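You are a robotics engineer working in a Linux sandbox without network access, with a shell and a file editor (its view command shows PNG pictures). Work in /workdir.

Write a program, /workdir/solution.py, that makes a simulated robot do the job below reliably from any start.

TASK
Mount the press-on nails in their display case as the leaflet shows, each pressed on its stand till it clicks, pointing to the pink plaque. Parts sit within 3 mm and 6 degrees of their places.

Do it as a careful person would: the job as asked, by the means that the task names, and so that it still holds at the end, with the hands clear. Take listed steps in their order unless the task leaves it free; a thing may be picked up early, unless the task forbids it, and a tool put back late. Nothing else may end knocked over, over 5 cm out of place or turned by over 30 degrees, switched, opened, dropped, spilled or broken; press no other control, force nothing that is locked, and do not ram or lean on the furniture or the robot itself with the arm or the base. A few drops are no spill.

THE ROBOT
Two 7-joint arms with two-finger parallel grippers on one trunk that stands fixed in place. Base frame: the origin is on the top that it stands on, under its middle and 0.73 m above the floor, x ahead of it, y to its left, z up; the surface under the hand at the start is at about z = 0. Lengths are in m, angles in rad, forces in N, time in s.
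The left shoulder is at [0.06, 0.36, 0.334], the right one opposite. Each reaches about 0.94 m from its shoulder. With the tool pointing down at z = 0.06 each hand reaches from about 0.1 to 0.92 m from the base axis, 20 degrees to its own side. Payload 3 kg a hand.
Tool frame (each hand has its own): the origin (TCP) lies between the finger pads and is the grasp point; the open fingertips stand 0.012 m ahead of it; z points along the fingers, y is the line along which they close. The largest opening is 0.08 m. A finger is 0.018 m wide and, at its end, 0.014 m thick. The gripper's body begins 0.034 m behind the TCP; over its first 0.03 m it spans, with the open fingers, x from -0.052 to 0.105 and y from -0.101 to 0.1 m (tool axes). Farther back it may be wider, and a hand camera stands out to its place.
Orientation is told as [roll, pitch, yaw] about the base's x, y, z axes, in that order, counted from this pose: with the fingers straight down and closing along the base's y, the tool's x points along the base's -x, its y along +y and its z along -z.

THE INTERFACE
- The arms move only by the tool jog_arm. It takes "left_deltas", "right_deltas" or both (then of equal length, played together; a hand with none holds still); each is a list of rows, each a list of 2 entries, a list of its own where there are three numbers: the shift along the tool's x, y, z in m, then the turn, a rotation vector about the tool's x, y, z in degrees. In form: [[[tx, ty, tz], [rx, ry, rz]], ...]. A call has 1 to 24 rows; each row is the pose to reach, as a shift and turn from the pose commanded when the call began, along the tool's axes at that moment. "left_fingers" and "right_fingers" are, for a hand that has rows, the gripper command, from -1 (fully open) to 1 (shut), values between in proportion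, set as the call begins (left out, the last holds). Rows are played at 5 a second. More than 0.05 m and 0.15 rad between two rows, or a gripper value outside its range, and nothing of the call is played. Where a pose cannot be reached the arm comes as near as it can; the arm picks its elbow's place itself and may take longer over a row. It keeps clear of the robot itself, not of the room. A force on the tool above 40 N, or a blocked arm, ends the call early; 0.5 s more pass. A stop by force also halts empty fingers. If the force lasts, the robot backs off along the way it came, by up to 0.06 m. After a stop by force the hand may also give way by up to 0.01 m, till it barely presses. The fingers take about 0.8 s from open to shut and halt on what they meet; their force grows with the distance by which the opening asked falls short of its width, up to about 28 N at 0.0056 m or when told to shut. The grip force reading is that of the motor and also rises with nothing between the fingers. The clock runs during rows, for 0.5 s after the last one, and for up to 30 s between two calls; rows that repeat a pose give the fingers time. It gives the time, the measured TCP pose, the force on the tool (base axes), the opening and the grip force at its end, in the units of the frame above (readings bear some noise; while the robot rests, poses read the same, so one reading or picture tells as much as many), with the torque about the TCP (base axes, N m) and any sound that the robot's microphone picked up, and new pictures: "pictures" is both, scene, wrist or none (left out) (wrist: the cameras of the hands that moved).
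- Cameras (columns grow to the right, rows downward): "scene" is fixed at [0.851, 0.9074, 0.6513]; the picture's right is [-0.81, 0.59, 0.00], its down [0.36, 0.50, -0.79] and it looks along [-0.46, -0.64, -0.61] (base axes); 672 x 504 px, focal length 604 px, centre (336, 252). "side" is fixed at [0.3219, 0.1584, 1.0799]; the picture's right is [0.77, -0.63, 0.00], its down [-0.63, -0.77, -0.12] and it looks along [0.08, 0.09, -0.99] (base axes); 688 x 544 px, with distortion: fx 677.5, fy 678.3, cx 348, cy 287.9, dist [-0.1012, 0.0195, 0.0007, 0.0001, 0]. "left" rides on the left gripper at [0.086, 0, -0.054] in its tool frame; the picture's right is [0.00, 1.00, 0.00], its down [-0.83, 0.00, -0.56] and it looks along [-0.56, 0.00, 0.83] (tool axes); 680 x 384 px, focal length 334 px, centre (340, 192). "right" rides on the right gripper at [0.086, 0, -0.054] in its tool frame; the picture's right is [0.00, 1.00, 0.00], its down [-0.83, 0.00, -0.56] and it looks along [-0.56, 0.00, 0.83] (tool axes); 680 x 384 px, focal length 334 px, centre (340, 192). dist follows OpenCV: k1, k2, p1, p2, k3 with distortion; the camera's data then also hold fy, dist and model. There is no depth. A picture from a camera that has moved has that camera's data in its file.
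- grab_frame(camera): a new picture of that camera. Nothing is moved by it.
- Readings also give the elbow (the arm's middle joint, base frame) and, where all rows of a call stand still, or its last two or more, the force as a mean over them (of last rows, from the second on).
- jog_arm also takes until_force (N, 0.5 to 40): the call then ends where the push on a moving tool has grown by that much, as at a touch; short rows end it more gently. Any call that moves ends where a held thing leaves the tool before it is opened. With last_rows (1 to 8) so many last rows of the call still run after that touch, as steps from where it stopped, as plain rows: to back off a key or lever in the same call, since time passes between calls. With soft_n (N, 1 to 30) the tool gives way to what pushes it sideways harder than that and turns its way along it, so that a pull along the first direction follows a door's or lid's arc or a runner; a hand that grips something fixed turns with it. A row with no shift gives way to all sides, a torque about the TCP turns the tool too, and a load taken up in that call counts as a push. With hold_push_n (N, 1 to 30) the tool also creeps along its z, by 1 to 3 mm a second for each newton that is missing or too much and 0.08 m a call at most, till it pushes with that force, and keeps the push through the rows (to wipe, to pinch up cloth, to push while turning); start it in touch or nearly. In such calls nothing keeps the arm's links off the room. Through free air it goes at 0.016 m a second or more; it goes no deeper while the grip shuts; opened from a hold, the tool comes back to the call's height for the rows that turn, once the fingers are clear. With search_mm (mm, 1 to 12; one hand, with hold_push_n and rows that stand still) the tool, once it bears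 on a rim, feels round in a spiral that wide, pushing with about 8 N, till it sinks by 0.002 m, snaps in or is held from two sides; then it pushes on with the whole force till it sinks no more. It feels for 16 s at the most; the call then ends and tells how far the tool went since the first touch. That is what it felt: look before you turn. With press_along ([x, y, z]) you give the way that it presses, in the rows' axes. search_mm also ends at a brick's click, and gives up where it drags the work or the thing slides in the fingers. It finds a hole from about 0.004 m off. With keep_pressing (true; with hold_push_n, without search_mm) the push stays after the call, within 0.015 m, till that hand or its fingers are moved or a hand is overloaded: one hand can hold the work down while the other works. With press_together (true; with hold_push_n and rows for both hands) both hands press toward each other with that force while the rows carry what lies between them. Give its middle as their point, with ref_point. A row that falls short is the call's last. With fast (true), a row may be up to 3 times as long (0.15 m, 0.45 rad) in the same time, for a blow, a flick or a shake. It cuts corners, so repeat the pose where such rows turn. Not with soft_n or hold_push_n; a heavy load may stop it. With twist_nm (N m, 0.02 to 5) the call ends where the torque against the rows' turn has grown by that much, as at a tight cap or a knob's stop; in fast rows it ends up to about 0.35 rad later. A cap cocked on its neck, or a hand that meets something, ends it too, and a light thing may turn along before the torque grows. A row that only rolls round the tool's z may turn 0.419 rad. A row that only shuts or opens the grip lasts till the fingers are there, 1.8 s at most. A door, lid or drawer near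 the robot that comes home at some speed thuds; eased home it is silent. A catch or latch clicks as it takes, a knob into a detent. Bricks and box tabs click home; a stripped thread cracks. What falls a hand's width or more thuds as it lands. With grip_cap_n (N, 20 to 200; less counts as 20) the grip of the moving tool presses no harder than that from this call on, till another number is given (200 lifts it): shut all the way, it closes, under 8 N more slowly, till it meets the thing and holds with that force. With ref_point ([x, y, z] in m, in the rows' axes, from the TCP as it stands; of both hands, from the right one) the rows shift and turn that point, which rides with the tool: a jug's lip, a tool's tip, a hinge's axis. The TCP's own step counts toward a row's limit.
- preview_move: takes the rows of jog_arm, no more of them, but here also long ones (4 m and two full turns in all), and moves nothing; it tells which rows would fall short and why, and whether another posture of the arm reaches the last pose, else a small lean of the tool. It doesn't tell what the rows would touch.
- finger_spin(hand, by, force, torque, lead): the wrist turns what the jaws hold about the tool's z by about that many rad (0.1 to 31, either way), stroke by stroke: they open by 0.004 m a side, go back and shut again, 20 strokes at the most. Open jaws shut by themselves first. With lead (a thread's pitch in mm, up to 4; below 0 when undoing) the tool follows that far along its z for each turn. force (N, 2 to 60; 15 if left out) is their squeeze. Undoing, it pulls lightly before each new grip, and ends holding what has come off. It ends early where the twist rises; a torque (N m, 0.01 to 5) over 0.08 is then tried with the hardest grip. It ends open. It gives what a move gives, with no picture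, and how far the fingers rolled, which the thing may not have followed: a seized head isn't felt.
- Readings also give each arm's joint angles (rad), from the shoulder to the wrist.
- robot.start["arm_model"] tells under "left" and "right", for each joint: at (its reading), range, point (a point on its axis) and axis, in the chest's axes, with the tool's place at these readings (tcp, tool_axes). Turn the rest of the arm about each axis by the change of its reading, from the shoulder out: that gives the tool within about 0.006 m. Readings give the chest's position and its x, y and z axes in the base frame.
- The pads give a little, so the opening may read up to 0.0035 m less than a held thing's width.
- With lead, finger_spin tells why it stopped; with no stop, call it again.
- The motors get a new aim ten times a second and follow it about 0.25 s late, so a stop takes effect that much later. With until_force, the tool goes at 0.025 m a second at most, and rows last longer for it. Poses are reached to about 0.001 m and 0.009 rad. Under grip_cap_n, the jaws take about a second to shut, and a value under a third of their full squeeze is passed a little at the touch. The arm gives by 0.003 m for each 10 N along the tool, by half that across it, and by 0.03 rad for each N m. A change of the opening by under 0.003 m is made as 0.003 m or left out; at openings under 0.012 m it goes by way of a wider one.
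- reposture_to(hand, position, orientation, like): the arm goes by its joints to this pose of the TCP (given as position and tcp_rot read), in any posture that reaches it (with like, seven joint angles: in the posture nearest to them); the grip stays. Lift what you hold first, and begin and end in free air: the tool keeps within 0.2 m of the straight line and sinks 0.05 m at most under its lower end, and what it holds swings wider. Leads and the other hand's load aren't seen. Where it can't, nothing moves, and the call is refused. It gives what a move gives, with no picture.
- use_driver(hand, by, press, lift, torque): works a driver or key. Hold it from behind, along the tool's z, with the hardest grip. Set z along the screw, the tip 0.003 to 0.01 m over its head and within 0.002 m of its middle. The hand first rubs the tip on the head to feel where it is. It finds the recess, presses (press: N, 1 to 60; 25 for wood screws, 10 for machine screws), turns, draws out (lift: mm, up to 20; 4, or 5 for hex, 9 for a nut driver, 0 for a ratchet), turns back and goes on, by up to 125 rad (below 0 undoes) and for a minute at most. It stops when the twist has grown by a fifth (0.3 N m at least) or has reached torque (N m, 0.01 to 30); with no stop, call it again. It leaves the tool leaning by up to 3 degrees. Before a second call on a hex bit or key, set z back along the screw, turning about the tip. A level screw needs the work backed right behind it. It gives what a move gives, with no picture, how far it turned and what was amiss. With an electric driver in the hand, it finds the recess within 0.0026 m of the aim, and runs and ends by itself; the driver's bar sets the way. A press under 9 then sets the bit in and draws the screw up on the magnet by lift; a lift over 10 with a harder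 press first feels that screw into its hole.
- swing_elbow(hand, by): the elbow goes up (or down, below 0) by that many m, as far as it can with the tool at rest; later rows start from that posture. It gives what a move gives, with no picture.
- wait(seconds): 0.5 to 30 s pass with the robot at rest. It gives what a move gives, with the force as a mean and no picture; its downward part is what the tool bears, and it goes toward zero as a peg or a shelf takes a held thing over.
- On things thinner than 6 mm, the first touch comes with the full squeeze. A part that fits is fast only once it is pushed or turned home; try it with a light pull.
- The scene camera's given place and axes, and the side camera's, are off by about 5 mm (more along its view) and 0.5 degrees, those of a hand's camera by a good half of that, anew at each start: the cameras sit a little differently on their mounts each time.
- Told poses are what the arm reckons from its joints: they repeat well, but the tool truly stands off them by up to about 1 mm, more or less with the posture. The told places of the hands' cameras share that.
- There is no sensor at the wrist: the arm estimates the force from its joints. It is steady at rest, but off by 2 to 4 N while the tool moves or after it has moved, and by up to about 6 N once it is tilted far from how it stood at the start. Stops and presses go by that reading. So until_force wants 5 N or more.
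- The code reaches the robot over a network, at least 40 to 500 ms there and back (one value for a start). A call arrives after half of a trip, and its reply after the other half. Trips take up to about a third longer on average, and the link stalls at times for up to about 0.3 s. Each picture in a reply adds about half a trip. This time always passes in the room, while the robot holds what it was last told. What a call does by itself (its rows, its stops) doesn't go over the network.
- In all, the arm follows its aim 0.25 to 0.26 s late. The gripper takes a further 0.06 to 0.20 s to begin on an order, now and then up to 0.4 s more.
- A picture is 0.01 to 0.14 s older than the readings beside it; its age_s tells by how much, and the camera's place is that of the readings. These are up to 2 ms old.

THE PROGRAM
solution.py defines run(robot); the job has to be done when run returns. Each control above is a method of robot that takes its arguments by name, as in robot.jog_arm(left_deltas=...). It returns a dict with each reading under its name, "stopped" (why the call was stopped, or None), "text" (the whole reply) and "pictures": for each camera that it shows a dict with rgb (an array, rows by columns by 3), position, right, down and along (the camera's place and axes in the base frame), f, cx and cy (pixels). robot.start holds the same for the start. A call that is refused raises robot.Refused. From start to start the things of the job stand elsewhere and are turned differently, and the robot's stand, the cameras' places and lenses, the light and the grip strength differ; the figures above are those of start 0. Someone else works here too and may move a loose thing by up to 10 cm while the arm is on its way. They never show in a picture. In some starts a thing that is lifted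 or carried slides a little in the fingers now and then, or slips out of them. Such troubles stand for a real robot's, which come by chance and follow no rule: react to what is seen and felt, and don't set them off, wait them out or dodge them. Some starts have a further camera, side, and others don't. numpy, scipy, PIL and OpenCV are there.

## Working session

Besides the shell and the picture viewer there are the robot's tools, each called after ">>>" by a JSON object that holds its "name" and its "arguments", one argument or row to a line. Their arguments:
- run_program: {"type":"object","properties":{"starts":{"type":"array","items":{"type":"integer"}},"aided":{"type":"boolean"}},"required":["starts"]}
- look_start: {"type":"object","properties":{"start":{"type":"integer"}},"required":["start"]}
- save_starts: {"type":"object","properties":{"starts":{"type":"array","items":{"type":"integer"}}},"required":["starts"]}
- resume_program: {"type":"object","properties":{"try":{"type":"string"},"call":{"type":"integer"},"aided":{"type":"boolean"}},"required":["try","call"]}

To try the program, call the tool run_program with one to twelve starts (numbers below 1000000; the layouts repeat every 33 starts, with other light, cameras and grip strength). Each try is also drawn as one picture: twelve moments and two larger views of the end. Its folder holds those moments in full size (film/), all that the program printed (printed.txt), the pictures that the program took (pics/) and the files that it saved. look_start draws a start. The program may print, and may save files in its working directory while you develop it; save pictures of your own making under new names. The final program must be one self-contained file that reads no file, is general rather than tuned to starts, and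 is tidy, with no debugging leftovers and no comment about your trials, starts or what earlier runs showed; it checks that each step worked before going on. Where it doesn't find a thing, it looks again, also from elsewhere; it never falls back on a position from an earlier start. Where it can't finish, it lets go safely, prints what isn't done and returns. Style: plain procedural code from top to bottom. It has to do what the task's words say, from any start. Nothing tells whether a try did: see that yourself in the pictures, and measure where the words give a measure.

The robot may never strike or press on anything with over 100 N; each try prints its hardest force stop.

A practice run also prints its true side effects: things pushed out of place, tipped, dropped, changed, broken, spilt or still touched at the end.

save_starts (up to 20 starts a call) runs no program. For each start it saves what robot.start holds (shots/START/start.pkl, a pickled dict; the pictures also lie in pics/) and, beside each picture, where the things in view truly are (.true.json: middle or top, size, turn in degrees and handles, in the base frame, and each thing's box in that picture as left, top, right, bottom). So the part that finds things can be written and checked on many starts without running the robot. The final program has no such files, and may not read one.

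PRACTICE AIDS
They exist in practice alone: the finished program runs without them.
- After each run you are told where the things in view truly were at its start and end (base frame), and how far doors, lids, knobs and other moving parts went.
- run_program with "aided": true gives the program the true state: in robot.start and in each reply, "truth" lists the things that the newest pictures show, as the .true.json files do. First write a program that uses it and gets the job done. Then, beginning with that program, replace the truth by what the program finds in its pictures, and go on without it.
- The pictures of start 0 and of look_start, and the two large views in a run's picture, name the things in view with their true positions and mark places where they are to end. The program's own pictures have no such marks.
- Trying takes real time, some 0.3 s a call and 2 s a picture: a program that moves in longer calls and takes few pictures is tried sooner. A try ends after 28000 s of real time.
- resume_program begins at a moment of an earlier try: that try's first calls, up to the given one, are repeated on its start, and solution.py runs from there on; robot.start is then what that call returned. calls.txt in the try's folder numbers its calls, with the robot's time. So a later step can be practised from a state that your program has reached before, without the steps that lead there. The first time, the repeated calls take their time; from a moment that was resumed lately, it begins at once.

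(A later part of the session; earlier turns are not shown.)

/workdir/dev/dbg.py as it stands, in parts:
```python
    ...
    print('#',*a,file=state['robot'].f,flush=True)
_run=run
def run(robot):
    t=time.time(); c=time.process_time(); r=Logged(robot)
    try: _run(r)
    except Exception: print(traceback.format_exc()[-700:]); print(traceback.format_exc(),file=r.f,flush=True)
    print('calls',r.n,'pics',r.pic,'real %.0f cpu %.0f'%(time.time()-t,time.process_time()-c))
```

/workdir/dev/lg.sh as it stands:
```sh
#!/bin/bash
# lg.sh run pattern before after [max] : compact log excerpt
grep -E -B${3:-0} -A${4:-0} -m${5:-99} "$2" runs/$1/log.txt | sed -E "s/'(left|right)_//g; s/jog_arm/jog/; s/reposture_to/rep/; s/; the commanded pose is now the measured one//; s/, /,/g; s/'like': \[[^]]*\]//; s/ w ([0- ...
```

>>> {"name": "run_program", "arguments": {
  "starts": [0,1,2,3,4,5,6,7,8,9,10,12],
  "aided": true
}}

```text
start 0: the program ran to its end; ended at 580 s after 362 calls; force stops 0; side effects: none; picture: runs/033_start0/film.png
truly, at the start (base frame, m): nail display base middle [0.269, 0.308, 0.011], turned -54.0 degrees; nail stand middle [0.462, 0.322, 0.023], turned -122.0 degrees; nail stand middle [0.359, 0.427, 0.023], turned 34.0 degrees; nail stand middle [0.542, 0.377, 0.023], turned -155.0 degrees; nail stand middle [0.61, 0.488, 0.023], turned 155.0 degrees; nail stand middle [0.391, 0.106, 0.023], turned -98.0 degrees; clear cover middle [0.47, 0.231, 0.034], turned -138.0 degrees; red nail tip middle [0.136, 0.153, 0.03], turned -137.0 degrees; blue nail tip middle [0.029, 0.176, 0.03], turned -137.0 degrees; white nail tip middle [0.09, 0.229, 0.03], turned 43.0 degrees; purple nail tip middle [0.107, 0.12, 0.03],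 turned 43.0 degrees; green nail tip middle [0.059, 0.204, 0.031], turned -137.0 degrees; leaflet middle [0.703, 0.091, 0.133], turned -146.0 degrees
truly, at the end (base frame, m): nail display base middle [0.296, 0.281, 0.011], turned -78.0 degrees; nail stand middle [0.289, 0.318, 0.037], turned -5.0 degrees; nail stand middle [0.281, 0.356, 0.037], turned 150.0 degrees; nail stand middle [0.304, 0.244, 0.037], turned 157.0 degrees; nail stand middle [0.311, 0.206, 0.037], turned -13.0 degrees; nail stand middle [0.296, 0.282, 0.037], turned -56.0 degrees; clear cover middle [0.297, 0.282, 0.048], turned -78.0 degrees; red nail tip middle [0.279, 0.355, 0.058], turned -79.0 degrees; blue nail tip middle [0.287, 0.318, 0.058], turned -78.0 degrees; white nail tip middle [0.295, 0.281, 0.058], turned -79.0 degrees; purple nail tip middle [0.302, 0.243, 0.058], turned -78.0 degrees; green nail tip middle [0.31, 0.206, 0.058], turned -77.0 degrees; nail drying block middle [0.122, 0.14, 0.016], turned -161.0 degrees
white nail: the right hand fell short: out of reach
calls 362 pics 75 real 745 cpu 70

start 1: the program ran to its end; ended at 597 s after 357 calls; force stops 0; side effects: none; picture: runs/033_start1/film.png
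truly, at the start (base frame, m): nail display base middle [0.343, 0.293, 0.011], turned -135.0 degrees; nail stand middle [0.569, 0.359, 0.023], turned 43.0 degrees; nail stand middle [0.592, 0.489, 0.023], turned -49.0 degrees; nail stand middle [0.454, 0.512, 0.023], turned -73.0 degrees; nail stand middle [0.436, 0.111, 0.023], turned -7.0 degrees; nail stand middle [0.32, 0.375, 0.023], turned 130.0 degrees; clear cover middle [0.403, 0.217, 0.034], turned 45.0 degrees; red nail tip middle [0.302, 0.08, 0.03], turned -124.0 degrees; blue nail tip middle [0.192, 0.08, 0.03], turned -124.0 degrees; white nail tip middle [0.241, 0.144, 0.03], turned 56.0 degrees; purple nail tip middle [0.28, 0.042, 0.03], turned 56.0 degrees; green nail tip middle [0.215, 0.113, 0.031], turned -124.0 degrees; leaflet middle [0.594, -0.018, 0.133], turned -136.0 degrees; nail drying block middle [0.258, 0.084, 0.016], turned -124.0 degrees
truly, at the end (base frame, m): nail display base middle [0.343, 0.294, 0.011], turned -135.0 degrees; nail stand middle [0.397, 0.348, 0.037], turned 148.0 degrees; nail stand middle [0.289, 0.239, 0.037], turned 40.0 degrees; nail stand middle [0.317, 0.266, 0.037], turned 106.0 degrees; nail stand middle [0.37, 0.321, 0.037], turned 67.0 degrees; nail stand middle [0.343, 0.294, 0.037], turned 10.0 degrees; clear cover middle [0.467, 0.169, 0.034], turned -120.0 degrees; red nail tip middle [0.395, 0.349, 0.058], turned -135.0 degrees; blue nail tip middle [0.368, 0.322, 0.058], turned -134.0 degrees; white nail tip middle [0.342, 0.295, 0.058], turned -135.0 degrees; purple nail tip middle [0.315, 0.268, 0.058], turned -135.0 degrees; green nail tip middle [0.288, 0.241, 0.058], turned -135.0 degrees; nail drying block middle [0.258, 0.084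, 0.016], turned -124.0 degrees; nail polish bottle middle [0.265, -0.4, 0.037], turned -149.0 degrees; nail polish bottle middle [0.209, -0.506, 0.037], turned -128.0 degrees; leaflet middle [0.594, -0.018, 0.133], turned -136.0 degrees
cover: the white isn't in its place
white nail: the white isn't where it was
white nail: the white is out of reach
white nail: the white is out of reach
white nail: the white is out of reach
white nail: the white is out of reach
white nail: the white is out of reach
white nail: the white is out of reach
white nail: the white is out of reach
white nail: the white is out of reach
white nail: the white is out of reach
white nail: the white is out of reach
white nail: the white is out of reach
white nail: the white is out of reach
Not done: white nail, cover
calls 357 pics 83 real 772 cpu 97

start 2: the program ran to its end; ended at 468 s after 255 calls; force stops 0; side effects: none; picture: runs/033_start2/film.png
truly, at the start (base frame, m): nail display base middle [0.22, -0.239, 0.011], turned 171.0 degrees; nail stand middle [0.025, -0.202, 0.023], turned -105.0 degrees; nail stand middle [0.246, -0.047, 0.023], turned -117.0 degrees; nail stand middle [0.323, -0.148, 0.023], turned 166.0 degrees; nail stand middle [0.097, -0.132, 0.023], turned -11.0 degrees; nail stand middle [0.218, 0.028, 0.023], turned -59.0 degrees; clear cover middle [0.387, -0.061, 0.034], turned -64.0 degrees; red nail tip middle [0.393, -0.338, 0.03], turned -45.0 degrees; blue nail tip middle [0.373, -0.446, 0.03], turned -45.0 degrees; white nail tip middle [0.319, -0.387, 0.03], turned 135.0 degrees; purple nail tip middle [0.426, -0.367, 0.03], turned 135.0 degrees; green nail tip middle [0.345, -0.418, 0.031], turned -45.0 degrees; leaflet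 middle [0.566, 0.097, 0.133], turned -50.0 degrees; nail drying block middle [0.381, -0.381, 0.016], turned -45.0 degrees
truly, at the end (base frame, m): nail display base middle [0.22, -0.239, 0.011], turned 171.0 degrees; nail stand middle [0.145, -0.228, 0.037], turned -144.0 degrees; nail stand middle [0.258, -0.246, 0.037], turned 70.0 degrees; nail stand middle [0.295, -0.25, 0.037], turned 141.0 degrees; nail stand middle [0.22, -0.24, 0.037], turned 26.0 degrees; nail stand middle [0.183, -0.234, 0.037], turned 7.0 degrees; clear cover middle [0.387, -0.061, 0.034], turned -64.0 degrees; red nail tip middle [0.295, -0.249, 0.058], turned 172.0 degrees; blue nail tip middle [0.305, 0.111, 0.003], turned -22.0 degrees; white nail tip middle [0.319, -0.387, 0.03], turned 135.0 degrees; purple nail tip middle [0.426, -0.367, 0.03], turned 135.0 degrees; green nail tip middle [0.345, -0.418, 0.031], turned -45.0 degrees; leaflet middle [0.566, 0.097, 0.133], turned -50.0 degrees; nail polish bottle middle [0.3, 0.484, 0.037], turned -41.0 degrees; nail polish bottle middle [0.194, 0.541, 0.037], turned -37.0 degrees
blue nail: the right hand fell short: out of reach
blue nail: the right hand fell short: out of reach
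blue nail: the right hand fell short: out of reach
blue nail: the right hand fell short: out of reach
blue nail: the right hand fell short: out of reach
blue nail: the right hand fell short: out of reach
blue nail: the right hand fell short: out of reach
blue nail: the right hand fell short: out of reach
blue nail: the right hand fell short: out of reach
blue nail: the right hand fell short: out of reach
blue nail: the right hand fell short: out of reach
blue nail: the right hand fell short: out of reach
blue nail: the right hand fell short: out of reach
blue nail: the right hand fell short: out of reach
blue nail: the right hand fell short: out of reach
Not done: blue nail, white nail, purple nail, green nail, cover
calls 255 pics 60 real 626 cpu 69

start 3: the program ran to its end; ended at 726 s after 377 calls; force stops 0; side effects: none; picture: runs/033_start3/film.png
truly, at the start (base frame, m): nail display base middle [0.263, 0.443, 0.011], turned 43.0 degrees; nail stand middle [0.625, 0.204, 0.023], turned 169.0 degrees; nail stand middle [0.48, 0.279, 0.023], turned 24.0 degrees; nail stand middle [0.586, 0.389, 0.023], turned -71.0 degrees; nail stand middle [0.537, 0.266, 0.023], turned -172.0 degrees; nail stand middle [0.42, -0.014, 0.023], turned 147.0 degrees; clear cover middle [0.265, 0.145, 0.034], turned 146.0 degrees; red nail tip middle [0.265, -0.063, 0.03], turned -151.0 degrees; blue nail tip middle [0.167, -0.014, 0.03], turned -151.0 degrees; white nail tip middle [0.239, 0.021, 0.03], turned 29.0 degrees; purple nail tip middle [0.228, -0.087, 0.03], turned 29.0 degrees; green nail tip middle [0.202, 0.005, 0.031], turned -151.0 degrees; leaflet middle [0.649, 0.005, 0.133], turned -136.0 degrees
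truly, at the end (base frame, m): nail display base middle [0.296, 0.444, 0.011], turned 64.0 degrees; nail stand middle [0.296, 0.444, 0.037], turned 112.0 degrees; nail stand middle [0.33, 0.512, 0.037], turned 122.0 degrees; nail stand middle [0.279, 0.41, 0.037], turned -59.0 degrees; nail stand middle [0.262, 0.376, 0.037], turned -99.0 degrees; nail stand middle [0.312, 0.478, 0.037], turned -174.0 degrees; clear cover middle [0.265, 0.145, 0.034], turned 146.0 degrees; red nail tip middle [0.152, 0.413, 0.003], turned -134.0 degrees; blue nail tip middle [0.167, -0.014, 0.03], turned -151.0 degrees; white nail tip middle [0.239, 0.021, 0.03], turned 29.0 degrees; purple nail tip middle [0.228, -0.087, 0.03], turned 29.0 degrees; green nail tip middle [0.202, 0.005, 0.031], turned -151.0 degrees; nail polish bottle middle [0.23, -0.506, 0.037], turned -149.0 degrees; nail drying block middle [0.227, -0.04, 0.016], turned -151.0 degrees; nail polish bottle middle [0.173, -0.612, 0.037], turned -128.0 degrees
stand in hole 1: the stand 1 slipped out of the fingers
stand in hole 2: the stand 4 slipped out of the fingers
stand in hole 4: the stand 0 slipped out of the fingers
red nail: the red nail didn't click
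red nail: the stand 2 isn't in its place
red nail: the red slipped out of the fingers
red nail: the red is out of reach
red nail: the red is out of reach
red nail: the red is out of reach
red nail: the red is out of reach
red nail: the red is out of reach
red nail: the red is out of reach
red nail: the red is out of reach
red nail: the red is out of reach
red nail: the red is out of reach
red nail: the red is out of reach
Not done: red nail, blue nail, white nail, purple nail, green nail, cover
calls 377 pics 97 real 875 cpu 97

start 4: the program ran to its end; ended at 737 s after 360 calls; force stops 2, the hardest at 40 N; side effects: none; picture: runs/033_start4/film.png
truly, at the start (base frame, m): nail display base middle [0.256, 0.371, 0.011], turned -159.0 degrees; nail stand middle [0.59, 0.503, 0.023], turned 64.0 degrees; nail stand middle [0.448, 0.463, 0.023], turned 168.0 degrees; nail stand middle [0.397, 0.274, 0.023], turned -176.0 degrees; nail stand middle [0.374, 0.538, 0.023], turned 99.0 degrees; nail stand middle [0.466, 0.353, 0.023], turned -157.0 degrees; clear cover middle [0.538, 0.247, 0.034], turned 25.0 degrees; red nail tip middle [0.141, 0.185, 0.03], turned -103.0 degrees; blue nail tip middle [0.04, 0.145, 0.03], turned -103.0 degrees; white nail tip middle [0.061, 0.222, 0.03], turned 77.0 degrees; purple nail tip middle [0.135, 0.141, 0.03], turned 77.0 degrees; green nail tip middle [0.049, 0.184, 0.031], turned -103.0 degrees; leaflet middle [0.696, 0.098, 0.133], turned -139.0 degrees
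truly, at the end (base frame, m): nail display base middle [0.271, 0.356, 0.011], turned -153.0 degrees; nail stand middle [0.204, 0.321, 0.037], turned 96.0 degrees; nail stand middle [0.271, 0.356, 0.037], turned 133.0 degrees; nail stand middle [0.338, 0.391, 0.037], turned -77.0 degrees; nail stand middle [0.237, 0.338, 0.037], turned -24.0 degrees; nail stand middle [0.304, 0.374, 0.037], turned 153.0 degrees; clear cover middle [0.538, 0.247, 0.034], turned 25.0 degrees; red nail tip middle [0.296, 0.572, 0.003], turned -105.0 degrees; blue nail tip middle [0.04, 0.145, 0.03], turned -103.0 degrees; white nail tip middle [0.061, 0.222, 0.03], turned 77.0 degrees; purple nail tip middle [0.135, 0.141, 0.03], turned 77.0 degrees; green nail tip middle [0.049, 0.184, 0.031], turned -103.0 degrees; nail drying block middle [0.099, 0.172, 0.016], turned -103.0 degrees; nail polish bottle middle [0.265, -0.4, 0.037], turned -149.0 degrees; nail polish bottle middle [0.209, -0.506, 0.037], turned -128.0 degrees
red nail: the red nail didn't click
red nail: the stand 4 isn't in its place
red nail: the red slipped out of the fingers
red nail: the red is out of reach
red nail: the red is out of reach
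red nail: the red is out of reach
red nail: the red is out of reach
red nail: the red is out of reach
red nail: the red is out of reach
red nail: the red is out of reach
red nail: the red is out of reach
red nail: the red is out of reach
red nail: the red is out of reach
Not done: red nail, blue nail, white nail, purple nail, green nail, cover
calls 360 pics 84 real 955 cpu 162

start 5: the program ran to its end; ended at 160 s after 81 calls; force stops 0; side effects: none; picture: runs/033_start5/film.png
truly, at the start (base frame, m): nail display base middle [0.29, 0.327, 0.011], turned 79.0 degrees; nail stand middle [0.479, 0.4, 0.023], turned -66.0 degrees; nail stand middle [0.556, 0.316, 0.023], turned -55.0 degrees; nail stand middle [0.51, 0.464, 0.023], turned -155.0 degrees; nail stand middle [0.63, 0.248, 0.023], turned 124.0 degrees; nail stand middle [0.626, 0.382, 0.023], turned -57.0 degrees; clear cover middle [0.47, 0.208, 0.034], turned 179.0 degrees; red nail tip middle [0.195, 0.055, 0.03], turned -155.0 degrees; blue nail tip middle [0.101, 0.11, 0.03], turned -155.0 degrees; white nail tip middle [0.175, 0.141, 0.03], turned 25.0 degrees; purple nail tip middle [0.157, 0.033, 0.03], turned 25.0 degrees; green nail tip middle [0.137, 0.127, 0.031], turned -155.0 degrees; leaflet middle [0.655, -0.022, 0.133], turned -125.0 degrees
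truly, at the end (base frame, m): nail display base middle [0.318, 0.299, 0.011], turned 55.0 degrees; nail stand middle [0.531, 0.299, 0.007], turned 159.0 degrees; nail stand middle [0.556, 0.316, 0.023], turned -55.0 degrees; nail stand middle [0.51, 0.464, 0.023], turned -155.0 degrees; nail stand middle [0.63, 0.248, 0.023], turned 124.0 degrees; nail stand middle [0.626, 0.382, 0.023], turned -57.0 degrees; clear cover middle [0.47, 0.208, 0.034], turned 179.0 degrees; red nail tip middle [0.195, 0.055, 0.03], turned -155.0 degrees; blue nail tip middle [0.101, 0.11, 0.03], turned -155.0 degrees; white nail tip middle [0.175, 0.141, 0.03], turned 25.0 degrees; purple nail tip middle [0.157, 0.033, 0.03], turned 25.0 degrees; green nail tip middle [0.137, 0.127, 0.031], turned -155.0 degrees; leaflet middle [0.655, -0.022, 0.133], turned -125.0 degrees; nail polish bottle middle [0.265, -0.47, 0.037], turned -149.0 degrees; nail polish bottle middle [0.209, -0.576, 0.037], turned -128.0 degrees; nail drying block middle [0.159, 0.08, 0.016], turned -155.0 degrees
stand in hole 1: the stand 1 slipped out of the fingers
stand in hole 1: the stand 1 isn't where it was
stand in hole 1: the stand 1 is out of reach
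stand in hole 1: the stand 1 is out of reach
stand in hole 1: the stand 1 is out of reach
stand in hole 1: the stand 1 is out of reach
stand in hole 1: the stand 1 is out of reach
stand in hole 1: the stand 1 is out of reach
stand in hole 1: the stand 1 is out of reach
stand in hole 1: the stand 1 is out of reach
stand in hole 1: the stand 1 is out of reach
stand in hole 1: the stand 1 is out of reach
stand in hole 1: the stand 1 is out of reach
stand in hole 1: the stand 1 is out of reach
Not done: stand in hole 1, stand in hole 2, stand in hole 3, stand in hole 4, stand in hole 5, red nail, blue nail, white nail, purple nail, green nail, cover
calls 81 pics 23 real 300 cpu 60

start 6: the program ran to its end; ended at 715 s after 365 calls; force stops 0; side effects: none; picture: runs/033_start6/film.png
truly, at the start (base frame, m): nail display base middle [0.305, 0.26, 0.011], turned 169.0 degrees; nail stand middle [0.61, 0.282, 0.023], turned 106.0 degrees; nail stand middle [0.541, 0.522, 0.023], turned 57.0 degrees; nail stand middle [0.511, 0.25, 0.023], turned -122.0 degrees; nail stand middle [0.55, 0.413, 0.023], turned 163.0 degrees; nail stand middle [0.468, 0.329, 0.023], turned -163.0 degrees; clear cover middle [0.442, 0.072, 0.034], turned 72.0 degrees; red nail tip middle [0.197, 0.075, 0.03], turned -152.0 degrees; blue nail tip middle [0.101, 0.126, 0.03], turned -152.0 degrees; white nail tip middle [0.173, 0.16, 0.03], turned 28.0 degrees; purple nail tip middle [0.16, 0.051, 0.03], turned 28.0 degrees; green nail tip middle [0.136, 0.144, 0.031], turned -152.0 degrees; leaflet middle [0.676, -0.018, 0.133], turned -130.0 degrees
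truly, at the end (base frame, m): nail display base middle [0.305, 0.26, 0.011], turned 169.0 degrees; nail stand middle [0.268, 0.267, 0.037], turned 112.0 degrees; nail stand middle [0.231, 0.275, 0.037], turned 152.0 degrees; nail stand middle [0.343, 0.254, 0.037], turned 167.0 degrees; nail stand middle [0.306, 0.261, 0.037], turned 138.0 degrees; nail stand middle [0.381, 0.247, 0.037], turned 113.0 degrees; clear cover middle [0.442, 0.072, 0.034], turned 72.0 degrees; red nail tip middle [0.381, 0.249, 0.058], turned 169.0 degrees; blue nail tip middle [0.343, 0.255, 0.058], turned 170.0 degrees; white nail tip middle [0.306, 0.263, 0.058], turned 168.0 degrees; purple nail tip middle [0.269, 0.269, 0.058], turned 169.0 degrees; green nail tip middle [0.327, -0.086, 0.003], turned -58.0 degrees; nail drying block middle [0.199, 0.099, 0.016], turned -139.0 degrees; leaflet middle [0.676, -0.018, 0.133], turned -130.0 degrees; nail polish bottle middle [0.265, -0.47, 0.037], turned -149.0 degrees
green nail: the right hand fell short: out of reach
green nail: the right hand fell short: out of reach
green nail: the right hand fell short: out of reach
green nail: the right hand fell short: out of reach
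green nail: the right hand fell short: out of reach
green nail: the right hand fell short: out of reach
green nail: the right hand fell short: out of reach
green nail: the right hand fell short: out of reach
green nail: the right hand fell short: out of reach
green nail: the right hand fell short: out of reach
green nail: the right hand fell short: out of reach
green nail: the right hand fell short: out of reach
green nail: the right hand fell short: out of reach
green nail: the right hand fell short: out of reach
green nail: the right hand fell short: out of reach
Not done: green nail, cover
calls 365 pics 83 real 872 cpu 71

start 7: the program ran to its end; ended at 199 s after 122 calls; force stops 0; side effects: none; picture: runs/033_start7/film.png
truly, at the start (base frame, m): nail display base middle [0.325, 0.171, 0.011], turned -135.0 degrees; nail stand middle [0.449, 0.081, 0.023], turned 114.0 degrees; nail stand middle [0.273, 0.378, 0.023], turned 35.0 degrees; nail stand middle [0.311, 0.024, 0.023], turned 9.0 degrees; nail stand middle [0.248, 0.221, 0.023], turned 1.0 degrees; nail stand middle [0.238, 0.325, 0.023], turned -152.0 degrees; clear cover middle [0.486, 0.208, 0.034], turned -137.0 degrees; red nail tip middle [0.223, -0.046, 0.03], turned -124.0 degrees; blue nail tip middle [0.114, -0.047, 0.03], turned -124.0 degrees; white nail tip middle [0.162, 0.017, 0.03], turned 56.0 degrees; purple nail tip middle [0.201, -0.085, 0.03], turned 56.0 degrees; green nail tip middle [0.136, -0.014, 0.031], turned -124.0 degrees; leaflet middle [0.627, -0.02, 0.133], turned -134.0 degrees
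truly, at the end (base frame, m): nail display base middle [0.325, 0.171, 0.011], turned -135.0 degrees; nail stand middle [0.514, 0.046, 0.007], turned 49.0 degrees; nail stand middle [0.273, 0.378, 0.023], turned 35.0 degrees; nail stand middle [0.352, 0.198, 0.037], turned 9.0 degrees; nail stand middle [0.379, 0.225, 0.037], turned 16.0 degrees; nail stand middle [0.238, 0.325, 0.023], turned -152.0 degrees; clear cover middle [0.577, 0.173, 0.034], turned -134.0 degrees; red nail tip middle [0.223, -0.046, 0.03], turned -124.0 degrees; blue nail tip middle [0.114, -0.047, 0.03], turned -124.0 degrees; white nail tip middle [0.162, 0.017, 0.03], turned 56.0 degrees; purple nail tip middle [0.201, -0.085, 0.03], turned 56.0 degrees; green nail tip middle [0.136, -0.014, 0.031], turned -124.0 degrees; nail drying block middle [0.179, -0.043, 0.016], turned -124.0 degrees; leaflet middle [0.627, -0.02, 0.133], turned -134.0 degrees; nail polish bottle middle [0.194, -0.541, 0.037], turned -149.0 degrees
stand in hole 3: the right hand fell short: stopped in row 8 (right hand): the force on the tool changed by as much as was asked; the commanded pose now lies on the row's line, as far along as the tool got
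stand in hole 3: the right hand fell short: stopped in row 8 (right hand): the force on the tool changed by as much as was asked; the commanded pose now lies on the row's line, as far along as the tool got
stand in hole 3: the right hand fell short: stopped in row 8 (right hand): the force on the tool changed by as much as was asked; the commanded pose now lies on the row's line, as far along as the tool got
stand in hole 3: the right hand fell short: stopped in row 8 (right hand): the force on the tool changed by as much as was asked; the commanded pose now lies on the row's line, as far along as the tool got
stand in hole 3: the stand 3 slipped out of the fingers
stand in hole 3: the stand 3 is out of reach
stand in hole 3: the stand 3 is out of reach
stand in hole 3: the stand 3 is out of reach
stand in hole 3: the stand 3 is out of reach
stand in hole 3: the stand 3 is out of reach
stand in hole 3: the stand 3 is out of reach
stand in hole 3: the stand 3 is out of reach
stand in hole 3: the stand 3 is out of reach
stand in hole 3: the stand 3 is out of reach
stand in hole 3: the stand 3 is out of reach
Not done: stand in hole 3, stand in hole 4, stand in hole 5, red nail, blue nail, white nail, purple nail, green nail, cover
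calls 122 pics 37 real 274 cpu 34

start 8: the program ran to its end; ended at 353 s after 191 calls; force stops 0; side effects: none; picture: runs/033_start8/film.png
truly, at the start (base frame, m): nail display base middle [0.36, -0.245, 0.011], turned 134.0 degrees; nail stand middle [0.182, -0.271, 0.023], turned -33.0 degrees; nail stand middle [0.114, -0.247, 0.023], turned 135.0 degrees; nail stand middle [0.34, -0.408, 0.023], turned -157.0 degrees; nail stand middle [0.274, -0.302, 0.023], turned 112.0 degrees; nail stand middle [0.438, -0.08, 0.023], turned -60.0 degrees; clear cover middle [0.427, -0.158, 0.034], turned -44.0 degrees; red nail tip middle [0.565, -0.339, 0.03], turned -36.0 degrees; blue nail tip middle [0.563, -0.449, 0.03], turned -36.0 degrees; white nail tip middle [0.5, -0.399, 0.03], turned 144.0 degrees; purple nail tip middle [0.603, -0.362, 0.03], turned 144.0 degrees; green nail tip middle [0.531, -0.425, 0.031], turned -36.0 degrees; leaflet middle [0.588, 0.096, 0.133], turned -42.0 degrees; nail drying block middle [0.561, -0.383, 0.016], turned -36.0 degrees
truly, at the end (base frame, m): nail display base middle [0.36, -0.245, 0.011], turned 134.0 degrees; nail stand middle [0.333, -0.218, 0.037], turned 101.0 degrees; nail stand middle [0.302, -0.297, 0.007], turned 146.0 degrees; nail stand middle [0.36, -0.245, 0.037], turned -67.0 degrees; nail stand middle [0.413, -0.3, 0.037], turned -174.0 degrees; nail stand middle [0.386, -0.272, 0.037], turned -31.0 degrees; clear cover middle [0.469, -0.112, 0.034], turned -150.0 degrees; red nail tip middle [0.565, -0.339, 0.03], turned -36.0 degrees; blue nail tip middle [0.563, -0.449, 0.03], turned -36.0 degrees; white nail tip middle [0.5, -0.399, 0.03], turned 144.0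 degrees; purple nail tip middle [0.603, -0.362, 0.03], turned 144.0 degrees; green nail tip middle [0.531, -0.425, 0.031], turned -36.0 degrees; nail drying block middle [0.561, -0.383, 0.016], turned -36.0 degrees; nail polish bottle middle [0.371, 0.414, 0.037], turned -41.0 degrees; nail polish bottle middle [0.265, 0.47, 0.037], turned -37.0 degrees; skin lotion bottle middle [0.208, 0.576, 0.07], turned -59.0 degrees
stand in hole 5: the left hand fell short: out of reach
stand in hole 5: the left hand fell short: out of reach
stand in hole 5: the left hand fell short: out of reach
stand in hole 5: the left hand fell short: out of reach
stand in hole 5: the left hand fell short: out of reach
stand in hole 5: the stand 0 slipped out of the fingers
stand in hole 5: the stand 0 is out of reach
stand in hole 5: the stand 0 is out of reach
stand in hole 5: the stand 0 is out of reach
stand in hole 5: the stand 0 is out of reach
stand in hole 5: the stand 0 is out of reach
stand in hole 5: the stand 0 is out of reach
stand in hole 5: the stand 0 is out of reach
Not done: stand in hole 5, red nail, blue nail, white nail, purple nail, green nail, cover
calls 191 pics 49 real 525 cpu 132

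start 9: the program ran to its end; ended at 505 s after 272 calls; force stops 3, the hardest at 44 N; side effects: none; picture: runs/033_start9/film.png
truly, at the start (base frame, m): nail display base middle [0.325, -0.249, 0.011], turned -44.0 degrees; nail stand middle [0.233, -0.089, 0.023], turned 157.0 degrees; nail stand middle [0.079, -0.046, 0.023], turned -63.0 degrees; nail stand middle [0.293, -0.423, 0.023], turned -162.0 degrees; nail stand middle [0.384, -0.191, 0.023], turned 81.0 degrees; nail stand middle [0.352, -0.106, 0.023], turned 143.0 degrees; clear cover middle [0.153, -0.266, 0.034], turned -56.0 degrees; red nail tip middle [0.504, -0.326, 0.03], turned -43.0 degrees; blue nail tip middle [0.487, -0.434, 0.03], turned -43.0 degrees; white nail tip middle [0.431, -0.377, 0.03], turned 137.0 degrees; purple nail tip middle [0.538, -0.353, 0.03], turned 137.0 degrees; green nail tip middle [0.458, -0.407, 0.031], turned -43.0 degrees; leaflet middle [0.65, -0.076, 0.133], turned -44.0 degrees; nail drying block middle [0.494, -0.369, 0.016], turned -43.0 degrees; nail polish bottle middle [1.036, -0.301, 0.037], turned -59.0 degrees
truly, at the end (base frame, m): nail display base middle [0.325, -0.249, 0.011], turned -44.0 degrees; nail stand middle [0.32, -0.082, 0.023], turned 132.0 degrees; nail stand middle [0.38, -0.303, 0.037], turned 13.0 degrees; nail stand middle [0.353, -0.276, 0.037], turned -161.0 degrees; nail stand middle [0.271, -0.196, 0.037], turned 172.0 degrees; nail stand middle [0.298, -0.223, 0.037], turned -97.0 degrees; clear cover middle [0.153, -0.266, 0.034], turned -56.0 degrees; red nail tip middle [0.27, -0.197, 0.058], turned -44.0 degrees; blue nail tip middle [0.297, -0.225, 0.058], turned -44.0 degrees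; white nail tip middle [0.331, -0.09, 0.01], turned -105.0 degrees; purple nail tip middle [0.538, -0.353, 0.03], turned 137.0 degrees; green nail tip middle [0.458, -0.407, 0.031], turned -43.0 degrees; nail polish bottle middle [0.371, 0.414, 0.037], turned -41.0 degrees; leaflet middle [0.65, -0.076, 0.133], turned -44.0 degrees; nail polish bottle middle [0.265, 0.47, 0.037], turned -37.0 degrees; nail drying block middle [0.494, -0.369, 0.016], turned -43.0 degrees
 the tool got
white nail: the right hand fell short: stopped in row 4 (right hand): the force on the tool changed by as much as was asked; the commanded pose now lies on the row's line, as far along as the tool got
white nail: the right hand fell short: stopped in row 4 (right hand): the force on the tool changed by as much as was asked; the commanded pose now lies on the row's line, as far along as the tool got
white nail: the right hand fell short: stopped in row 4 (right hand): the force on the tool changed by as much as was asked; the commanded pose now lies on the row's line, as far along as the tool got
white nail: the right hand fell short: stopped in row 4 (right hand): the force on the tool changed by as much as was asked; the commanded pose now lies on the row's line, as far along as the tool got
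white nail: the right hand fell short: stopped in row 4 (right hand): the force on the tool passed its limit at 40 N (the readings are from after the stop); the commanded pose is now the measured one
white nail: the right hand fell short: stopped in row 4 (right hand): the force on the tool changed by as much as was asked; the commanded pose now lies on the row's line, as far along as the tool got
white nail: the right hand fell short: stopped in row 4 (right hand): the force on the tool changed by as much as was asked; the commanded pose now lies on the row's line, as far along as the tool got
white nail: the right hand fell short: stopped in row 4 (right hand): the force on the tool changed by as much as was asked; the commanded pose now lies on the row's line, as far along as the tool got
white nail: the right hand fell short: stopped in row 4 (right hand): the force on the tool changed by as much as was asked; the commanded pose now lies on the row's line, as far along as the tool got
white nail: the right hand fell short: stopped in row 4 (right hand): the force on the tool changed by as much as was asked; the commanded pose now lies on the row's line, as far along as the tool got
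white nail: the right hand fell short: stopped in row 4 (right hand): the force on the tool changed by as much as was asked; the commanded pose now lies on the row's line, as far along as the tool got
the right hand fell short: stopped in row 4 (right hand): the force on the tool changed by as much as was asked; the commanded pose now lies on the row's line, as far along as the tool got
Not done: white nail, purple nail, green nail, cover
calls 272 pics 52 real 654 cpu 42

start 10: the program ran to its end; ended at 515 s after 326 calls; force stops 0; side effects: none; picture: runs/033_start10/film.png
truly, at the start (base frame, m): nail display base middle [0.335, 0.227, 0.011], turned -142.0 degrees; nail stand middle [0.38, 0.43, 0.023], turned -101.0 degrees; nail stand middle [0.422, 0.347, 0.023], turned 30.0 degrees; nail stand middle [0.538, 0.453, 0.023], turned 38.0 degrees; nail stand middle [0.589, 0.326, 0.023], turned -153.0 degrees; nail stand middle [0.484, 0.084, 0.023], turned -94.0 degrees; clear cover middle [0.63, 0.277, 0.034], turned -132.0 degrees; red nail tip middle [0.301, -0.035, 0.03], turned -120.0 degrees; blue nail tip middle [0.192, -0.043, 0.03], turned -120.0 degrees; white nail tip middle [0.236, 0.024, 0.03], turned 60.0 degrees; purple nail tip middle [0.282, -0.075, 0.03], turned 60.0 degrees; green nail tip middle [0.212, -0.009, 0.031], turned -120.0 degrees; leaflet middle [0.591, -0.036, 0.133], turned -144.0 degrees
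truly, at the end (base frame, m): nail display base middle [0.335, 0.227, 0.011], turned -143.0 degrees; nail stand middle [0.335, 0.227, 0.037], turned 55.0 degrees; nail stand middle [0.395, 0.274, 0.037], turned 38.0 degrees; nail stand middle [0.275, 0.181, 0.037], turned -134.0 degrees; nail stand middle [0.305, 0.204, 0.037], turned -10.0 degrees; nail stand middle [0.365, 0.25, 0.037], turned 154.0 degrees; clear cover middle [0.63, 0.277, 0.034], turned -132.0 degrees; red nail tip middle [0.394, 0.276, 0.058], turned -143.0 degrees; blue nail tip middle [0.364, 0.252, 0.058], turned -142.0 degrees; white nail tip middle [0.334, 0.228, 0.058], turned -141.0 degrees; purple nail tip middle [0.304, 0.206, 0.058], turned -142.0 degrees; green nail tip middle [0.274, 0.182, 0.058], turned -142.0 degrees; nail drying block middle [0.257, -0.035, 0.016], turned -120.0 degrees; nail polish bottle middle [0.265, -0.47, 0.037], turned -149.0 degrees; leaflet middle [0.591, -0.036, 0.133], turned -144.0 degrees; nail polish bottle middle [0.209, -0.576, 0.037], turned -128.0 degrees
stand in hole 3: the stand 3 slipped out of the fingers
cover: the white isn't in its place
white nail: the white is out of reach
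white nail: the white is out of reach
white nail: the white is out of reach
white nail: the white is out of reach
white nail: the white is out of reach
white nail: the white is out of reach
white nail: the white is out of reach
white nail: the white is out of reach
white nail: the white is out of reach
white nail: the white is out of reach
white nail: the white is out of reach
white nail: the white is out of reach
white nail: the white is out of reach
white nail: the white is out of reach
Not done: white nail, cover
calls 326 pics 83 real 660 cpu 76

start 12: the program ran to its end; ended at 561 s after 348 calls; force stops 1, the hardest at 40 N; side effects: none; picture: runs/033_start12/film.png
truly, at the start (base frame, m): nail display base middle [0.398, 0.62, 0.011], turned 175.0 degrees; nail stand middle [0.219, 0.361, 0.023], turned 152.0 degrees; nail stand middle [0.226, 0.427, 0.023], turned 16.0 degrees; nail stand middle [0.508, 0.242, 0.023], turned 175.0 degrees; nail stand middle [0.344, 0.448, 0.023], turned -110.0 degrees; nail stand middle [0.454, 0.081, 0.023], turned 54.0 degrees; clear cover middle [0.348, 0.243, 0.034], turned -107.0 degrees; red nail tip middle [0.304, 0.031, 0.03], turned -136.0 degrees; blue nail tip middle [0.197, 0.052, 0.03], turned -136.0 degrees; white nail tip middle [0.257, 0.105, 0.03], turned 44.0 degrees; purple nail tip middle [0.275, -0.002, 0.03], turned 44.0 degrees; green nail tip middle [0.225, 0.08, 0.031], turned -136.0 degrees; leaflet middle [0.576, -0.017, 0.133], turned -127.0 degrees; nail drying block middle [0.262, 0.043, 0.016], turned -136.0 degrees
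truly, at the end (base frame, m): nail display base middle [0.398, 0.62, 0.011], turned 175.0 degrees; nail stand middle [0.322, 0.626, 0.037], turned -107.0 degrees; nail stand middle [0.36, 0.624, 0.037], turned 120.0 degrees; nail stand middle [0.473, 0.613, 0.037], turned -130.0 degrees; nail stand middle [0.397, 0.62, 0.037], turned 1.0 degrees; nail stand middle [0.435, 0.616, 0.037], turned -55.0 degrees; clear cover middle [0.398, 0.62, 0.048], turned -5.0 degrees; red nail tip middle [0.473, 0.615, 0.058], turned 175.0 degrees; blue nail tip middle [0.435, 0.618, 0.058], turned 175.0 degrees; white nail tip middle [0.397, 0.622, 0.058], turned 176.0 degrees; purple nail tip middle [0.36, 0.626, 0.058], turned 175.0 degrees; green nail tip middle [0.322, 0.628, 0.058], turned 176.0 degrees; nail polish bottle middle [0.209, -0.506, 0.037], turned -128.0 degrees
white nail: the white nail didn't click
calls 348 pics 77 real 706 cpu 54
```

```bash
cd /workdir && python3 - <<'E'
s=open('dev/dbg.py').read()
s=s.replace("_run=run\n","_run=run\n_print=print\ndef print(*a,**k):\n    if 'file' in k or str(a[0]).startswith(('Not done','calls','Trace','@')): _print(*a,**k)\n")
s=s.replace("_print=print\n","import builtins; _print=builtins.print\n")
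open('dev/dbg.py','w').write(s)
E
grep -h "^# placed white" runs/033*/log.txt | cut -c1-130; grep -h "^# placed" runs/033*/log.txt | awk '{k=($3=="stand")?"stand":$3; v=($3=="stand")?$6:$5; a[k]=a[k]" "v} END {for (k in a) print k, a[k]}' | cut -c1-420; W=230 dev/lg.sh 033_start2 "TROUBLE" 12 0 1
```

```text
# placed white agreement 0.52 [-0.2 0.3 0.0 mm 0.0 -0.0 -0.1 deg] | err -0.2 -0.0 0.1 yaw 1 tilt 0 true tilt 0
# placed white agreement 0.28 [-0.7 0.0 0.0 mm 0.0 0.0 -0.4 deg] | err -0.7 -0.7 0.5 yaw 0 tilt 0 true tilt 0
# placed white agreement 0.35 [-0.2 -0.4 0.0 mm -0.0 0.0 -0.6 deg] | err 0.0 -0.8 -0.0 yaw 0 tilt 0 true tilt 0
# placed white agreement 0.18 [-0.2 0.0 0.0 mm 0.0 0.0 -0.6 deg] | err -0.0 -0.3 0.4 yaw 0 tilt 0 true tilt 0
# placed white agreement 0.18 [-0.2 0.1 0.0 mm 0.0 0.0 -0.3 deg] | err -0.1 -0.4 0.4 yaw 0 tilt 0 true tilt 0
# placed white agreement 0.35 [0.3 -0.6 -0.0 mm 0.0 0.0 1.0 deg] | err 0.6 0.5 -0.4 yaw -2 tilt 0 true tilt 0
# placed white agreement 0.21 [0.3 0.3 0.0 mm 0.0 -0.0 0.6 deg] | err -1.1 1.1 -0.1 yaw -2 tilt 0 true tilt 0
# placed white agreement 0.20 [0.3 0.3 0.0 mm 0.0 -0.0 0.8 deg] | err -1.1 0.8 -0.4 yaw -1 tilt 0 true tilt 0
# placed white agreement 0.50 [0.1 -0.2 0.0 mm 0.0 0.0 0.6 deg] | err 0.2 -0.1 -0.0 yaw -1 tilt 0 true tilt 0
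# placed white agreement 0.28 [0.2 -0.5 -0.0 mm -0.0 0.0 0.3 deg] | err 0.9 0.1 0.7 yaw -1 tilt 0 true tilt 0
# placed white agreement 0.46 [0.2 0.2 0.0 mm 0.0 0.0 -1.3 deg] | err 0.7 -0.6 0.5 yaw 1 tilt 0 true tilt 0
stand  0.67 0.65 0.64 0.62 0.61 0.59 0.62 0.59 0.57 0.60 0.76 0.75 0.73 0.75 0.72 0.40 0.42 0.58 0.69 0.68 0.68 0.62 0.71 0.51 0.64 0.59 0.32 0.71 0.64 0.62 0.84 0.84 0.77 0.71 0.69 0.58 0.69 0.59 0.62 0.68 0.58 0.75 0.76 0.72 0.76 0.66 0.78 0.76 0.74 0.76 0.75 0.75 0.67 0.82 0.13 0.05 0.67 0.67 0.70 0.72 0.60 0.77 0.77 0.76 0.76 0.78 0.70 0.63 0.71 0.71 0.60 0.71 0.79 0.71 0.56 0.71 0.78 0.71 0.66 0.66 0.29 0.05 0.8
purple  0.62 0.73 0.69 0.63 0.62 0.65 0.64 0.72 0.73 0.64
red  0.84 0.85 0.82 0.69 0.74 0.66 0.80 0.71 0.79 0.85 0.88 0.81 0.76 0.87 0.74
white  0.52 0.28 0.35 0.18 0.18 0.35 0.21 0.20 0.50 0.28 0.46
cover  0.41 0.24
green  0.70 0.58 0.70 0.56 0.50 0.68 0.49 0.72 0.68
blue  0.82 0.81 0.80 0.75 0.76 0.71 0.69 0.75 0.73 0.77 0.85 0.85 0.80 0.56
# carry cost 4.8
180 rep {'position': [0.258,-0.247,0.148],} REFUSED it found no way there; nothing moved
181 rep r {'position': [0.427,-0.327,0.143],} -> 352.2 [0.4273,-0.3268,0.1433] [-0.068,0.396,2.642] F [-1.9,-0.3,-0.2] w 0.0125 []
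182 rep {'position': [0.258,-0.247,0.148],} REFUSED it found no way there; nothing moved
183 rep r {'position': [0.362,-0.258,0.145],} -> 354.1 [0.3625,-0.2588,0.1451] [0.01,0.372,-2.662] F [-0.7,-0.4,-0.5] w 0.0125 []
184 rep r {'position': [0.258,-0.247,0.148],} -> 355.8 [0.2578,-0.2478,0.1482] [-0.007,0.304,-1.718] F [-0.7,0.8,-0.5] w 0.0125 []
185 picture 46 right
# in hand blue agreement 0.57 0.54 moved [-0.1 0.1 0.2 mm -0.1 -0.0 -0.3 deg] | err 0.3 -0.7 -0.3 yaw 0 tilt 0 true tilt 2
# fits base ['0.72']
# fits base ['0.44','0.38']
# confirm base agreement 0.72 moved [-0.1 0.2 -0.5 mm 0.0 0.1 -0.0 deg] | err 0.5 -0.7 5.6 yaw 0 tilt 0 true tilt 0
186 jog r {(6,[[-0.0199,0.0003,0.0625],[0.0072,-0.1092,-0.2378]]),'until_force': 12} -> 359.3 [0.258,-0.2472,0.104] [-0.005,0.304,-1.72] F [-2.5,0.3,1.2] w 0.0125 ['right hand out of reach,approached as far as the arm can: row 4 (
# TROUBLE blue nail the right hand fell short: out of reach
```

```bash
cd /workdir && wc -l src/*.py && ls dev runs | tail -80
```

```text
  189 src/a_arm.py
  137 src/b_things.py
  193 src/c_plan.py
  175 src/d_move.py
  233 src/e_see.py
  250 src/f_find.py
  346 src/g_job.py
 1523 total
t7.py
tile.py
tri.py
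u1.py
u2.py
u3.py
u4.py
u5.py
zoom.py
zz.py

runs:
003_start9
004_start4
005_start10
006_start10
007_start10
008_start10
009_start10
010_start10
011_start10
012_start10
013_start10
014_start10
015_start10
016_start10
017_start121
017_start154
017_start187
017_start22
017_start55
017_start88
018_start5
019_start10
020_start10
021_start5
022_start5
022_start6
023_start33
023_start34
023_start35
023_start36
023_start37
023_start38
023_start39
023_start40
023_start41
023_start42
023_start43
023_start44
024_start10
025_start11
025_start13
025_start29
025_start32
026_start11
027_start11
028_start16
029_start11
029_start13
029_start29
029_start32
030_start11
030_start13
030_start29
030_start32
031_start32
032_start29
033_start0
033_start1
033_start10
033_start12
033_start2
033_start3
033_start4
033_start5
033_start6
033_start7
033_start8
033_start9
```

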